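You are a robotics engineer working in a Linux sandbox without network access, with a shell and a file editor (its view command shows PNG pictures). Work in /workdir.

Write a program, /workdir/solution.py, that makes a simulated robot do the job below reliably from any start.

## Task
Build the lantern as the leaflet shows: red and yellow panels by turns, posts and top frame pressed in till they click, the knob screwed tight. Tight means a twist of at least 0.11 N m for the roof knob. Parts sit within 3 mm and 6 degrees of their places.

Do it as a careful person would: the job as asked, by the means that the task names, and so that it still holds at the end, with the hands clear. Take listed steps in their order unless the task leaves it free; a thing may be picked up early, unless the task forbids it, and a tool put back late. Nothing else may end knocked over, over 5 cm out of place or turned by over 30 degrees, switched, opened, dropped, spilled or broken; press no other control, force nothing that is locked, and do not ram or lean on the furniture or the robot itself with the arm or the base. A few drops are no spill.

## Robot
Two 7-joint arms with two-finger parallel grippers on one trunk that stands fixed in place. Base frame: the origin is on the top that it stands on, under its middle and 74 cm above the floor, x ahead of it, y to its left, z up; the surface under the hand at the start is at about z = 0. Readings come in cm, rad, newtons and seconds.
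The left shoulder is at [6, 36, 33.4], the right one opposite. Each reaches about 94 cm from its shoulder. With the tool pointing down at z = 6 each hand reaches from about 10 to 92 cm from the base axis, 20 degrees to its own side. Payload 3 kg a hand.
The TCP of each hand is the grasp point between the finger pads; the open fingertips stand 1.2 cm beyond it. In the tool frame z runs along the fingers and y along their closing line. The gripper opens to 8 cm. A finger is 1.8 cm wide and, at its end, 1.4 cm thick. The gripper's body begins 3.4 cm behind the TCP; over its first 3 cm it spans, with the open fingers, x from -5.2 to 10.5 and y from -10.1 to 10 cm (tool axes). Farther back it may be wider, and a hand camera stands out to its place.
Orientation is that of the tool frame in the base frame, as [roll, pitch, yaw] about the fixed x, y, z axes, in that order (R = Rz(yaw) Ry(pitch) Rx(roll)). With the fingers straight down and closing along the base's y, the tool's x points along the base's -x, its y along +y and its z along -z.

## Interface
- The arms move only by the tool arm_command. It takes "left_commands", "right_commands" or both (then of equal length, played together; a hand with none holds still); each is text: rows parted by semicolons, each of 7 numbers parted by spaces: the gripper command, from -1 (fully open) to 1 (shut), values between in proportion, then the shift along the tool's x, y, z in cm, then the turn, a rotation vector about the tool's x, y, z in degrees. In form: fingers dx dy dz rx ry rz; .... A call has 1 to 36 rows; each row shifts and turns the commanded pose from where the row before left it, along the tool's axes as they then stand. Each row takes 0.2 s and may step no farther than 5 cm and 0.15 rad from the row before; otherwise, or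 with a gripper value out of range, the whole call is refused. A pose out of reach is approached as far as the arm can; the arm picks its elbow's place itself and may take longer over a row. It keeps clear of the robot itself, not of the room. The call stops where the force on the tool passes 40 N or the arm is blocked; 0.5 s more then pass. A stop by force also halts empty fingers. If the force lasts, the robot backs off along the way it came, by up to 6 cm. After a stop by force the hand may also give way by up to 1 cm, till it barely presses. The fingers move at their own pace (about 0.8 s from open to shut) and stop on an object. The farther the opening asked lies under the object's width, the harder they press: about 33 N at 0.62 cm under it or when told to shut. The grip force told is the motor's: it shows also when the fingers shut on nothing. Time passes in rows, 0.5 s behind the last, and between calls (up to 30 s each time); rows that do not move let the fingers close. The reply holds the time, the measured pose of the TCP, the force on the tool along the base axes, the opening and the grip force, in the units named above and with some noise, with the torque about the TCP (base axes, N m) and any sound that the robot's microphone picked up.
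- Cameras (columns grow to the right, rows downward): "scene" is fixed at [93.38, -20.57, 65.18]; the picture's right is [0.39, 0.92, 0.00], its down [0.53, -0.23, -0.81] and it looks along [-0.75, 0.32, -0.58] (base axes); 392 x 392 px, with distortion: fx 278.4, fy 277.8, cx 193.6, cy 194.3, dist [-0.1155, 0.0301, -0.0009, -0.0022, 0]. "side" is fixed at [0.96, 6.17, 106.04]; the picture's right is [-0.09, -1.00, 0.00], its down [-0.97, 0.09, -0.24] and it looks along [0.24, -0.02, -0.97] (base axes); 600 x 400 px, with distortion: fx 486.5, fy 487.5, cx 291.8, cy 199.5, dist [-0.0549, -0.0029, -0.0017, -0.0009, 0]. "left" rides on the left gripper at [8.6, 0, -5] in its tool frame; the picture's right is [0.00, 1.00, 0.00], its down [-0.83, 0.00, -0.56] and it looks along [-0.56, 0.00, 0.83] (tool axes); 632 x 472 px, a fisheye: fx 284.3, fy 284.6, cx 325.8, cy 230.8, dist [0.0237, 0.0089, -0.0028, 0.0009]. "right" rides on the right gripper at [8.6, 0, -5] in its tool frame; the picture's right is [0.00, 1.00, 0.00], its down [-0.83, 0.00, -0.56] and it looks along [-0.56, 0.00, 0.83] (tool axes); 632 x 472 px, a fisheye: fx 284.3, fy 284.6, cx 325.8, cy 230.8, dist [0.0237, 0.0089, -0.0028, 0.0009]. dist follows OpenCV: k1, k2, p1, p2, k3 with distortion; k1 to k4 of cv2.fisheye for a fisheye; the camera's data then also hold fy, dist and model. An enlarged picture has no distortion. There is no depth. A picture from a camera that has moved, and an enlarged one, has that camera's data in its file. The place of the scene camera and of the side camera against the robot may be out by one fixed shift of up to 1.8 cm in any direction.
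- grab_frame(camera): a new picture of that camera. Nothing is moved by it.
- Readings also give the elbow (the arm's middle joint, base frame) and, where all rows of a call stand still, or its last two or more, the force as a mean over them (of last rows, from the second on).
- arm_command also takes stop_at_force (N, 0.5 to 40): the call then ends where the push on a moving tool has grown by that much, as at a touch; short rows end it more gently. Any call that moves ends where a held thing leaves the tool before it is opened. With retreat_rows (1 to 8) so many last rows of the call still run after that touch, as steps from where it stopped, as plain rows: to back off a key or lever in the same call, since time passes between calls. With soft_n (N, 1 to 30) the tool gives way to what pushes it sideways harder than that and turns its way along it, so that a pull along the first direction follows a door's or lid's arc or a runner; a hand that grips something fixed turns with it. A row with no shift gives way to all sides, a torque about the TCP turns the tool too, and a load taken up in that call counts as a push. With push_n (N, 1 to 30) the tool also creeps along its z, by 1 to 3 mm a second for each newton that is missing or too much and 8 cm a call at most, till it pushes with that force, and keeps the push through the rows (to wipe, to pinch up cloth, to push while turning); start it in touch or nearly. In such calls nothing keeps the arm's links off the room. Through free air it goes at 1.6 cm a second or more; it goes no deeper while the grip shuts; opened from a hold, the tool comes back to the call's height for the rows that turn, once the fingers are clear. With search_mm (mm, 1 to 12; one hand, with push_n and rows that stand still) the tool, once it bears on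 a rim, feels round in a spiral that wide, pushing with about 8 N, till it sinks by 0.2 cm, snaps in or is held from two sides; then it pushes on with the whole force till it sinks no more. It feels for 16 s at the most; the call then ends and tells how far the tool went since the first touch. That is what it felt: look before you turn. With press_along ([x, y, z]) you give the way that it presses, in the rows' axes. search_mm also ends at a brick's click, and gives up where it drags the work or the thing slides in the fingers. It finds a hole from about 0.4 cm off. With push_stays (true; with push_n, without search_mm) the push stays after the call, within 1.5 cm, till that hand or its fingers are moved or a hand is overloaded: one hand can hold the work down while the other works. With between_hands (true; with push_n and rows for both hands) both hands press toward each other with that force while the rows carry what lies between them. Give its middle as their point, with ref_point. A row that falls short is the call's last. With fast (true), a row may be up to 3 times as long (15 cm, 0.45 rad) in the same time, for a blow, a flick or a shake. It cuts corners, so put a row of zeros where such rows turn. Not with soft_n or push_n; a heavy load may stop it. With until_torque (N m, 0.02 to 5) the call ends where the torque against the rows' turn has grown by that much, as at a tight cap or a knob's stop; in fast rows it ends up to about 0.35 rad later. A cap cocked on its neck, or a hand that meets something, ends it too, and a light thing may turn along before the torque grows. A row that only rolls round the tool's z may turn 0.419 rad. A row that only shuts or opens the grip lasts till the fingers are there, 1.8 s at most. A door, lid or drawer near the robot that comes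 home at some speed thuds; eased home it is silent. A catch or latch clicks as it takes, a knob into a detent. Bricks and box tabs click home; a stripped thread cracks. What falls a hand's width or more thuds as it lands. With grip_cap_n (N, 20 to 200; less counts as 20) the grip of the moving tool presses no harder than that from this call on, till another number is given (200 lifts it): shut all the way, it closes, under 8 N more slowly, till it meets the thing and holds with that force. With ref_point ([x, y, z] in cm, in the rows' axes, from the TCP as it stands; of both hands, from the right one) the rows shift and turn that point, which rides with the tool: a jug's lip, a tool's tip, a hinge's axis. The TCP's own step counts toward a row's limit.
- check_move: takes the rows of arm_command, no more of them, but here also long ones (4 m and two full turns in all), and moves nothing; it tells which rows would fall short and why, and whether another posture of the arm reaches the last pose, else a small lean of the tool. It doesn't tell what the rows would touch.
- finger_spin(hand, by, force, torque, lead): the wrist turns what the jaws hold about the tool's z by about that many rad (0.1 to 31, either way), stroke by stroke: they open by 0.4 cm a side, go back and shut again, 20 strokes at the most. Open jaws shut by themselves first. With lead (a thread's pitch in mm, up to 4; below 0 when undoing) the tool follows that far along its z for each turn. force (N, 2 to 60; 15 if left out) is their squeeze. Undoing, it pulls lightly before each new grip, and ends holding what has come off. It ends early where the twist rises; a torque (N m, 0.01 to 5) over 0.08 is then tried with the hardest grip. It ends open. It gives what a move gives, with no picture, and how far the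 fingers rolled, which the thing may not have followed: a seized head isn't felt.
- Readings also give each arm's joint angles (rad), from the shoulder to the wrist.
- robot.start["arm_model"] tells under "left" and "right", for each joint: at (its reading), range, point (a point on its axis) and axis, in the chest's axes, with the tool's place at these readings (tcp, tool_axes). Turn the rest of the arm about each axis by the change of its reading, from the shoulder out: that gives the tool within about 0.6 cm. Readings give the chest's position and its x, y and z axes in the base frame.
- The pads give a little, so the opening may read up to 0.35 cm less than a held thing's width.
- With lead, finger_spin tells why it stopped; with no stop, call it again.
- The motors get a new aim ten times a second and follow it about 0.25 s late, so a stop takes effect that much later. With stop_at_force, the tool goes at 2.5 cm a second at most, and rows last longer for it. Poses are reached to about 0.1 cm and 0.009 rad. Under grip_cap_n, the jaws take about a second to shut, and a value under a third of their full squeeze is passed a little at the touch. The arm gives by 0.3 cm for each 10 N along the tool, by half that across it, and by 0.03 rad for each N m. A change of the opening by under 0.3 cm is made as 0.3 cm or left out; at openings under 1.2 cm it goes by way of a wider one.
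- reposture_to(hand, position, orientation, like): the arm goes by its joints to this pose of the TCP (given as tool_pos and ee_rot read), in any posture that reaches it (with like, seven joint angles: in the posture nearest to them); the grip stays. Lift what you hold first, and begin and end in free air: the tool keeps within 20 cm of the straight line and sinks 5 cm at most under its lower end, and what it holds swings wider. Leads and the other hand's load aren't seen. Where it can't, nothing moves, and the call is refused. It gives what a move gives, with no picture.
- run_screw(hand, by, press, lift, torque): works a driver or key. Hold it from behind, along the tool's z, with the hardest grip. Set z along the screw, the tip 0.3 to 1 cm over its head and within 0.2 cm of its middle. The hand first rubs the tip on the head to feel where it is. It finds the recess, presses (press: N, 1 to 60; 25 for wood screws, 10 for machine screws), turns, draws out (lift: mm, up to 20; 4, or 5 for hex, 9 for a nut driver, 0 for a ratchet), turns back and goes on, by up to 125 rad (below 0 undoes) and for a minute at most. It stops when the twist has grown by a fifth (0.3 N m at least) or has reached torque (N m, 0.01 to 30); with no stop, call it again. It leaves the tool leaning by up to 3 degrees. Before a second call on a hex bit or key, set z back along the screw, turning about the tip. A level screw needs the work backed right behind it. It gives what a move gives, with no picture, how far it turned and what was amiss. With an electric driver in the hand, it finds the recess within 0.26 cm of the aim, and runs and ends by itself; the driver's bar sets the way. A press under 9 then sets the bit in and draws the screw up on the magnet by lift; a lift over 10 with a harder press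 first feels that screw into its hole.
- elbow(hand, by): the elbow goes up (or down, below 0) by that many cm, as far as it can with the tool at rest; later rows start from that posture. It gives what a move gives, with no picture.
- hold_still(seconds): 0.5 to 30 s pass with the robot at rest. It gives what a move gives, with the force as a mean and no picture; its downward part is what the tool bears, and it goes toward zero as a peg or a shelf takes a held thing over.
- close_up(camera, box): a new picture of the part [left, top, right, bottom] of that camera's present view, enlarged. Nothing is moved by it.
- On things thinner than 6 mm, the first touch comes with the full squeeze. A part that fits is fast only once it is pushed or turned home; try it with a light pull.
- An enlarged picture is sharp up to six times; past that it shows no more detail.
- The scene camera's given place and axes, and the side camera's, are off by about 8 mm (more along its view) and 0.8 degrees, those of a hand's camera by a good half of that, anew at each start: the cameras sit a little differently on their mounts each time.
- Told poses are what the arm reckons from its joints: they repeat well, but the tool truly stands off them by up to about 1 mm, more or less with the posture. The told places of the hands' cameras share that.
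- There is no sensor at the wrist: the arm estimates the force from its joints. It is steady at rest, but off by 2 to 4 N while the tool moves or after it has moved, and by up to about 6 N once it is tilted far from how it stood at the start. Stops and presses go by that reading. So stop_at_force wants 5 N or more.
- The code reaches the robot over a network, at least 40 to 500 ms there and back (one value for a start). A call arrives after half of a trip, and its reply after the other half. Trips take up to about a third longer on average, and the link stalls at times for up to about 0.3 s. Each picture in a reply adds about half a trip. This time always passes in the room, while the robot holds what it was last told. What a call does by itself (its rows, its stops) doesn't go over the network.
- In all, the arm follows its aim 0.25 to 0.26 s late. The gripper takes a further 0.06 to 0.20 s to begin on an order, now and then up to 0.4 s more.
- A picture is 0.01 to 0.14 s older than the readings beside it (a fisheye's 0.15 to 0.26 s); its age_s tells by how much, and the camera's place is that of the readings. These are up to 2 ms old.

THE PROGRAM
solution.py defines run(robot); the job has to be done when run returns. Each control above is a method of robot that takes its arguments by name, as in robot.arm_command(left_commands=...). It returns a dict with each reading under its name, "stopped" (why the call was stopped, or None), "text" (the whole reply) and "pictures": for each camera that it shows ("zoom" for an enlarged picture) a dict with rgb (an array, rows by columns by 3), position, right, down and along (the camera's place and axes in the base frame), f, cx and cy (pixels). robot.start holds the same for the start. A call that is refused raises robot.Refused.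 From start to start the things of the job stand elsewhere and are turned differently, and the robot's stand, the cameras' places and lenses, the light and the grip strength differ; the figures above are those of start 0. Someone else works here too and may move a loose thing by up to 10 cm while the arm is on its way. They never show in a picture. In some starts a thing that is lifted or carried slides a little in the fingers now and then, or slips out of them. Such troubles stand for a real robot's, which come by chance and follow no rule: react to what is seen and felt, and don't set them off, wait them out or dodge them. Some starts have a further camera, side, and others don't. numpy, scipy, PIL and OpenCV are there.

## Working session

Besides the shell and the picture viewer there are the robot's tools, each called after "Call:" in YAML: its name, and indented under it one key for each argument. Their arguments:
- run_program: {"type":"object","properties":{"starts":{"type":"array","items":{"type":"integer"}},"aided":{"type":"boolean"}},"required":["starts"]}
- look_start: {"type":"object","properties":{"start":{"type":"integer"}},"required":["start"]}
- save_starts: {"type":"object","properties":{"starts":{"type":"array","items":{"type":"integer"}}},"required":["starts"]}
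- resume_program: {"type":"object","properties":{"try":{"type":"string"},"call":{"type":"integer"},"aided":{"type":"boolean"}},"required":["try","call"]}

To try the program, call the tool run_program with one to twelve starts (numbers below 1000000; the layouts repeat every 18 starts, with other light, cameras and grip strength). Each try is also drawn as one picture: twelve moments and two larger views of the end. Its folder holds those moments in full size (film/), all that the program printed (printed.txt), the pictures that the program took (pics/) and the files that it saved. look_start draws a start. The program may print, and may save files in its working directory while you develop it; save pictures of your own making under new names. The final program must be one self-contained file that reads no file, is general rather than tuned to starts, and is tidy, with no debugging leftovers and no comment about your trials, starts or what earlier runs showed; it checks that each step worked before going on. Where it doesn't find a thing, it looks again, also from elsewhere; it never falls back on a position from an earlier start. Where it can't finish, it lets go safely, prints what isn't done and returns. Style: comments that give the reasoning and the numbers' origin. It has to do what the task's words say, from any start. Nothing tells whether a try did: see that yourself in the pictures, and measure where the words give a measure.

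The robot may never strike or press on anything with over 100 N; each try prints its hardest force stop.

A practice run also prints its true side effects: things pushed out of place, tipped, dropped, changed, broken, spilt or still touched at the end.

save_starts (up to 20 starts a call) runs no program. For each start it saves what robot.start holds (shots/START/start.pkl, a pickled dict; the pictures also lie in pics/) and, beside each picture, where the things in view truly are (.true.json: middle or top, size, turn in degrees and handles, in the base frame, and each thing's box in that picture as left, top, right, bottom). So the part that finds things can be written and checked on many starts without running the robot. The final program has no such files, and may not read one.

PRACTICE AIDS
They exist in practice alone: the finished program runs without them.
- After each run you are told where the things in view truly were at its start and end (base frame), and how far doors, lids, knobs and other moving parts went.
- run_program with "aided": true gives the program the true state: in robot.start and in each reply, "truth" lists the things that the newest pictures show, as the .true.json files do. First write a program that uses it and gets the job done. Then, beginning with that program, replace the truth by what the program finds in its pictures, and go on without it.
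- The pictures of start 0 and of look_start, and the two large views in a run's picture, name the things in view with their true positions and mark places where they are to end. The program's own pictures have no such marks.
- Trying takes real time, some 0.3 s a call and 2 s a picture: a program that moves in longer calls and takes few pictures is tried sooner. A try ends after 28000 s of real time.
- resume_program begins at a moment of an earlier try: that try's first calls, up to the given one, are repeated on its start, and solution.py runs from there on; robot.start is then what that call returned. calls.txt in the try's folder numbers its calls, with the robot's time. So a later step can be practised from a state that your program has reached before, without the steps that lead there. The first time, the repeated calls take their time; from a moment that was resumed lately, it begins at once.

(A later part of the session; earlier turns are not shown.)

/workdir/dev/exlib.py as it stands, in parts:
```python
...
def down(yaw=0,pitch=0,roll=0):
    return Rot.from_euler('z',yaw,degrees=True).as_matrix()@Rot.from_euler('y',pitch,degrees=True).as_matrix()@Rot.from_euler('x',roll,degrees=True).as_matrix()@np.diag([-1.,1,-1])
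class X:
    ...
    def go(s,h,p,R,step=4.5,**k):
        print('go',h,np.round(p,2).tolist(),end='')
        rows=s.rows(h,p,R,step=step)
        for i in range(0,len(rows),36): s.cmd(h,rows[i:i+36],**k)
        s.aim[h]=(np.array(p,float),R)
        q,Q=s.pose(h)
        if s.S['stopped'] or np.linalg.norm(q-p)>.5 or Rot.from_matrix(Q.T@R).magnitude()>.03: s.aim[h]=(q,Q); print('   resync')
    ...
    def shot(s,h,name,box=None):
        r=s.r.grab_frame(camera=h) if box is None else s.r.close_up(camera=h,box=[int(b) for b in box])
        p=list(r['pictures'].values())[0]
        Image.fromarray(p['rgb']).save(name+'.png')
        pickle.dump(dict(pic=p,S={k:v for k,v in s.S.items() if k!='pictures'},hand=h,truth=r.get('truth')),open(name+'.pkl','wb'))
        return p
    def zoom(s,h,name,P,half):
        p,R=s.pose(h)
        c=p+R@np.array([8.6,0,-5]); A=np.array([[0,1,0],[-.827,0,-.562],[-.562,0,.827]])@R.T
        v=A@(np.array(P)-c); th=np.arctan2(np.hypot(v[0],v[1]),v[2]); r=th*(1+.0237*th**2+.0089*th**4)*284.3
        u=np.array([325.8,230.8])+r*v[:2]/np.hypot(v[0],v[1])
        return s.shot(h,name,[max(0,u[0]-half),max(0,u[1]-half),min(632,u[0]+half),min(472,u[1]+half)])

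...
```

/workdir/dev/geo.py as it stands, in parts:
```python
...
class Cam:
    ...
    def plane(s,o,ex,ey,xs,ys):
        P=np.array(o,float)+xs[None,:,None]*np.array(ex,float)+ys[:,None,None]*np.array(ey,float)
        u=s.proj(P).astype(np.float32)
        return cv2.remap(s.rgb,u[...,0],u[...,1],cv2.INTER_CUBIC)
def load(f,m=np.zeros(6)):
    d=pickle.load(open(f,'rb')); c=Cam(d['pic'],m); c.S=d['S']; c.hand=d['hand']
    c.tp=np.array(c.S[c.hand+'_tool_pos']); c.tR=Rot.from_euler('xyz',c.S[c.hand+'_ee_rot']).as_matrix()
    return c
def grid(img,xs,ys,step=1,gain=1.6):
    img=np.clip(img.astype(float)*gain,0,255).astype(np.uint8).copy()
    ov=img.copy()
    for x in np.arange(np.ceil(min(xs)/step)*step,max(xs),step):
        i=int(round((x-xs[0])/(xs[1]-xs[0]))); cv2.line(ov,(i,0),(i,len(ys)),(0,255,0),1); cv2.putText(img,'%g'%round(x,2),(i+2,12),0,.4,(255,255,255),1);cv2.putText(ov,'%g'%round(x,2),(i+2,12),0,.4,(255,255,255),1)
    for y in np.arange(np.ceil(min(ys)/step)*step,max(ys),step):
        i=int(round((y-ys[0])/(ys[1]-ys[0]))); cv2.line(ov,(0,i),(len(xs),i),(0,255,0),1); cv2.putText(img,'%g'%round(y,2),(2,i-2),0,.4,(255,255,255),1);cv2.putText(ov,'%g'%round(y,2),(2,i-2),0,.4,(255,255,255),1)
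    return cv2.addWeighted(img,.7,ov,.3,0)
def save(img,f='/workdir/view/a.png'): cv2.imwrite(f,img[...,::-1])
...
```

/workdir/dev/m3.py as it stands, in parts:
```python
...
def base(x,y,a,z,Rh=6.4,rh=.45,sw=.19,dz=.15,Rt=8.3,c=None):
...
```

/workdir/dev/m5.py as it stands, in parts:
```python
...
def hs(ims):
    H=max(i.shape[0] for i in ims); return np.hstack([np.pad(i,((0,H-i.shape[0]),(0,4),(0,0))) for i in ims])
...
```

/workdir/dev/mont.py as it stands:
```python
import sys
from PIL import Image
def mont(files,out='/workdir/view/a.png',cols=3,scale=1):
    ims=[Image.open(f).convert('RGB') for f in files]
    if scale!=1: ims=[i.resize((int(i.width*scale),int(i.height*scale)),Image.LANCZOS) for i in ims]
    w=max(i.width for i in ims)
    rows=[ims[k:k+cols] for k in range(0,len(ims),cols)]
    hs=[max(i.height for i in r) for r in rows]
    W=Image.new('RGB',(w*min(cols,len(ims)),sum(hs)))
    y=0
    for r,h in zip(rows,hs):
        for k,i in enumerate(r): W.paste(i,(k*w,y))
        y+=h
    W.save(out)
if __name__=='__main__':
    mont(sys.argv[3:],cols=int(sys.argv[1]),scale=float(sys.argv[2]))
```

Call:
run_program:
  starts: [4]
  aided: true

```text
start 4: the program ran to its end; ended at 72 s after 37 calls; force stops 0; side effects: none; picture: runs/007_start4/film.png
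truly, at the start (base frame, cm): lantern base middle [39.3, -10.6, 1.2], turned -90.0 degrees; candle holder middle [25.1, -6.9, 1.4], turned 20.0 degrees; battery candle middle [12.1, 11.4, 3.5], turned -128.0 degrees; fish panel middle [29.4, 25.5, 6.1], turned -90.0 degrees; blossom panel middle [38.0, 25.5, 6.1], turned -90.0 degrees; fish panel middle [33.6, 25.5, 6.1], turned -90.0 degrees; blossom panel middle [42.2, 25.5, 6.1], turned -90.0 degrees; fish panel middle [46.4, 25.5, 6.1], turned -90.0 degrees; blossom panel middle [50.4, 25.5, 6.1], turned -90.0 degrees; lantern roof middle [41.5, -32.2, 2.9], turned -90.0 degrees; lantern post middle [27.5, -46.5, 6.7], turned -90.0 degrees; lantern post middle [31.7, -46.5, 6.7], turned -90.0 degrees; lantern post middle [35.9, -46.5, 6.7], turned -90.0 degrees; lantern post middle [40.1, -46.5, 6.7], turned -90.0 degrees; lantern post middle [44.3, -46.5, 6.7], turned -90.0 degrees; lantern post middle [48.5, -46.5, 6.7], turned -90.0 degrees
truly, at the end (base frame, cm): lantern base middle [39.3, -10.6, 1.2], turned -90.0 degrees; candle holder middle [25.1, -6.9, 1.4], turned 20.0 degrees; battery candle middle [12.1, 11.4, 3.5], turned -128.0 degrees; fish panel middle [29.4, 25.5, 6.1], turned -90.0 degrees; blossom panel middle [38.0, 25.5, 6.1], turned -90.0 degrees; fish panel middle [33.6, 25.5, 6.1], turned -90.0 degrees; blossom panel middle [42.2, 25.5, 6.1], turned -90.0 degrees; fish panel middle [46.4, 25.5, 6.1], turned -90.0 degrees; blossom panel middle [50.4, 25.5, 6.1], turned -90.0 degrees; lantern roof middle [41.5, -32.2, 2.9], turned -90.0 degrees; lantern post middle [27.5, -46.5, 6.7], turned -90.0 degrees; lantern post middle [31.7, -46.5, 6.7], turned -90.0 degrees; lantern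 post middle [35.9, -46.5, 6.7], turned -90.0 degrees; lantern post middle [40.1, -46.5, 6.7], turned -90.0 degrees; lantern post middle [44.3, -46.5, 6.7], turned -90.0 degrees; lantern post middle [48.5, -46.5, 6.7], turned -90.0 degrees
by as much as was asked; the commanded pose now lies on the row's line, as far along as the tool got"]
   resync
   rest [41.96, 40.0, 2.24] [-0.5, -2.1, -0.8] [0.14, 0.12, 0.04] 0.0 []
go left [41.96, 40.0, 8.22]   [41.88, 40.02, 8.28] [-3.14, -1.042, 3.14] F [-0.2, -0.5, -2.6] w 0.0 25.3 None 48.6 []
go left [42, 40, 12]   [42.03, 40.05, 12.07] [-3.121, -1.395, 3.124] F [-0.4, -2.8, -2.8] w 0.0 25.1 None 49.8 []
TILT 80
go left [42.0, 40.0, 0.0]   [42.08, 40.0, 4.35] [-3.131, -1.394, 3.133] F [1.0, -1.4, 1.0] w 0.0 24.7 stopped in row 3 (left hand): the force on the tool changed by as much as was asked; the commanded pose now lies on the row's line, as far along as the tool got 53.9 ["stopped in row 3 (left hand): the force on the tool changed by as much as was asked; the commanded pose now lies on the row's line, as far along as the tool got"]
   resync
   rest [42.06, 40.0, 4.37] [1.0, -1.5, 0.5] [-0.03, -0.37, 0.22] 0.0 []
go left [42.08, 40.0, 10.35]   [42.0, 40.03, 10.39] [-3.126, -1.398, 3.128] F [0.2, -3.2, -2.5] w 0.0 25.0 None 56.1 []
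go left [50, 40, 12]   [49.97, 40.07, 11.97] [-3.138, 0.518, -3.14] F [-0.6, -0.2, -1.9] w 0.0 25.0 None 60.1 []
TILT -30
go left [50.0, 40.0, 0.0]   [49.94, 40.01, 6.55] [-3.138, 0.518, 3.141] F [-2.0, 0.6, 0.0] w 0.0 24.7 None 63.0 ['left hand out of reach, approached as far as the arm can: row 2 (row 2: joint 6 at its end (1 is at the shoulder); short by 2.5 cm and 0.0 rad)']
   resync
   rest [49.95, 40.0, 6.53] [-2.1, 0.7, 0.1] [-0.24, -0.24, -0.15] 0.0 []
go left [49.94, 40.01, 12.55]   [49.95, 40.04, 12.52] [-3.14, 0.518, -3.14] F [-1.4, 0.2, -1.2] w 0.0 25.1 None 65.2 []
go left [50, 40, 12]   [50.08, 40.01, 12.47] [3.138, 0.621, 3.138] F [-2.3, 0.6, -1.1] w 0.0 24.9 None 66.3 ['left hand out of reach, approached as far as the arm can: row 2 (row 2: joint 6 at its end (1 is at the shoulder); short by 0.4 cm and 0.14 rad)']
   resync
TILT -45
go left [50.08, 40.01, 0.0]   [50.2, 40.06, 12.08] [-3.141, 0.613, 3.14] F [-0.9, 0.9, -0.1] w 0.0 25.3 None 67.1 ['left hand out of reach, approached as far as the arm can: row 1 (row 1: joint 6 at its end (1 is at the shoulder); short by 3.7 cm and 0.0 rad)']
   resync
   rest [50.2, 40.06, 12.08] [-0.8, 0.8, 0.0] [0.06, 0.04, -0.14] 0.0 []
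go left [50.2, 40.06, 18.08]   [50.19, 40.05, 18.08] [-3.141, 0.613, -3.141] F [0.8, -0.3, -2.1] w 0.0 25.2 None 69.5 []
go left [42, 40, 25]   [41.91, 39.98, 24.98] [-3.14, 0.009, -3.14] F [0.7, 0.8, -3.6] w 0.0 24.8 None 72.3 []
```

```bash
cd /workdir; d=$(ls -d runs/*|tail -1); cat > dev/m8.py <<E
import sys; sys.path.insert(0,'/workdir/dev')
from m5 import *
a=load('/workdir/$d/h0.pkl'); b=load('/workdir/$d/h1.pkl')
xs=np.arange(-14,14,.04); zs=np.arange(30,-3,-.04)
save(hs([grid(c.plane(c.S['right_tool_pos'],[1,0,0],[0,0,1],xs,zs),xs,zs,2,1.1) for c in (a,b)]))
E
python3 dev/m8.py; grep -A1 TILT $d/printed.txt | cut -c1-250 | head -8
```

```text
TILT 0
go left [42.0, 40.0, 0.0]   [42.03, 40.1, 1.23] [-3.14, 0.002, 3.14] F [-0.4, -1.0, 0.3] w 0.0 25.2 stopped in row 3 (left hand): the force on the tool changed by as much as was asked; the commanded pose now lies on the row's line, as far along as th
--
TILT 45
go left [42.0, 40.0, 0.0]   [42.06, 39.96, 1.52] [3.133, -0.789, -3.135] F [0.9, -0.7, 1.4] w 0.0 25.0 stopped in row 3 (left hand): the force on the tool changed by as much as was asked; the commanded pose now lies on the row's line, as far along as
--
TILT 60
go left [42.0, 40.0, 0.0]   [41.96, 40.0, 2.22] [3.141, -1.042, -3.142] F [-1.0, -2.1, -0.7] w 0.0 25.1 stopped in row 3 (left hand): the force on the tool changed by as much as was asked; the commanded pose now lies on the row's line, as far along a
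```

View /workdir/view/a.png

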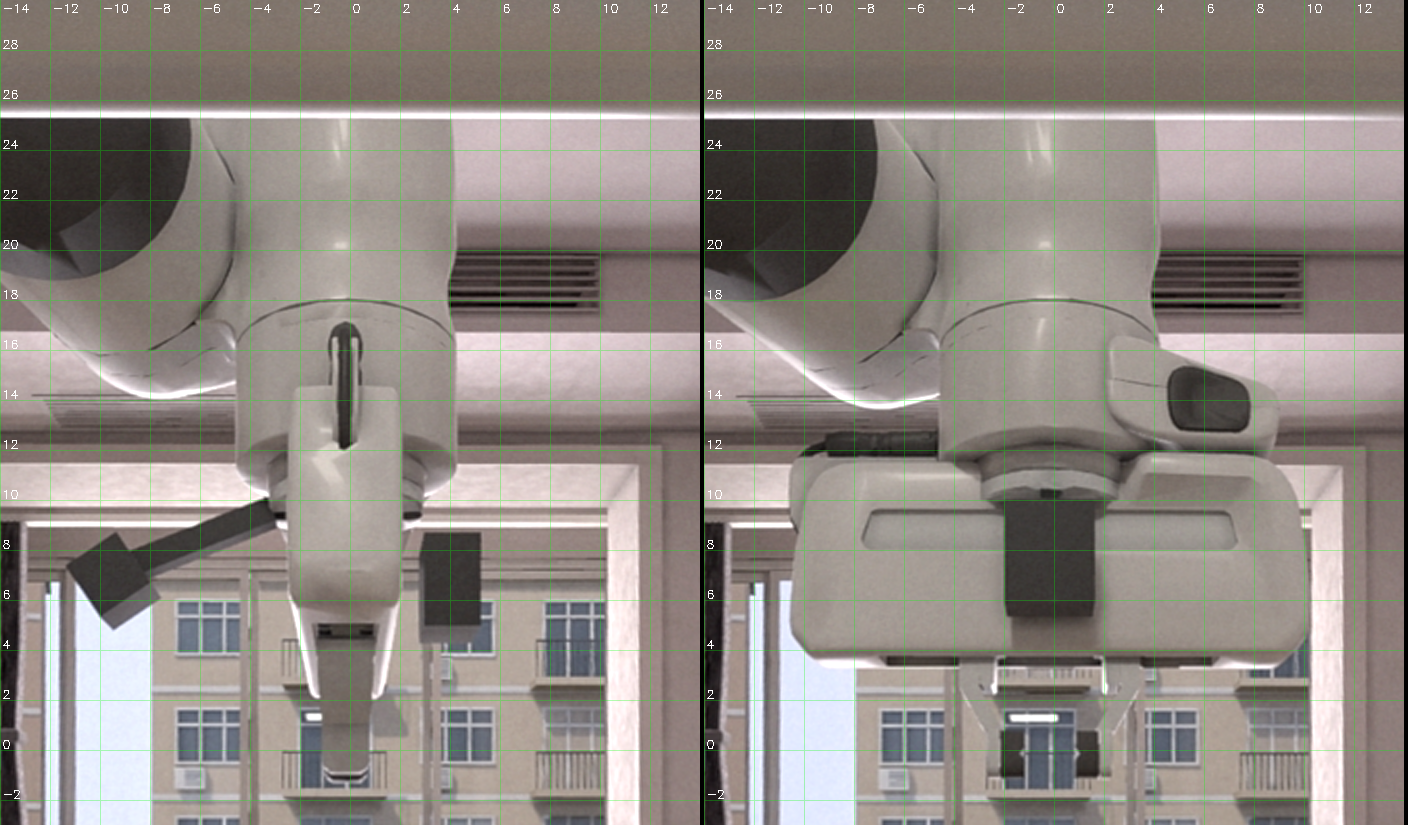

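```bash
cd /workdir; cat dev/exlib.py > solution.py; cat >> solution.py <<'E'
def run(robot):
    x=X(robot)
    for h,sg in (('right',1),('left',-1)):
        p,R=x.aim[h]
        x.go(h,[p[0],p[1],37],R); x.go(h,[38,-sg*34,36],down(sg*15))
    for h,sg in (('right',1),('left',-1)):
        x.shot(h,h[0]+'s0')
        x.go(h,[38,-sg*29,36],down(sg*90)); x.shot(h,h[0]+'s1')
        x.go(h,[34,-sg*24,36],down(sg*175)); x.shot(h,h[0]+'s2')
        B=np.array([t['centre'] for t in x.S['truth'] if t['name']=='lantern base'][0]); B[2]=2.4
        for i,(yaw,z,back) in enumerate([(180,20,-2),(90,14,0),(0,17,3)]):
            a=np.radians(sg*yaw)
            x.go(h,[B[0]-back*np.cos(a),B[1]-back*np.sin(a),z],down(sg*yaw))
            x.zoom(h,h[0]+'c%d'%i,B,2700/(z+6))
        x.go(h,[40,-sg*20,30],down(0)); x.go(h,[45,-sg*48,38],down(0))
E
```

```text
(no output)
```

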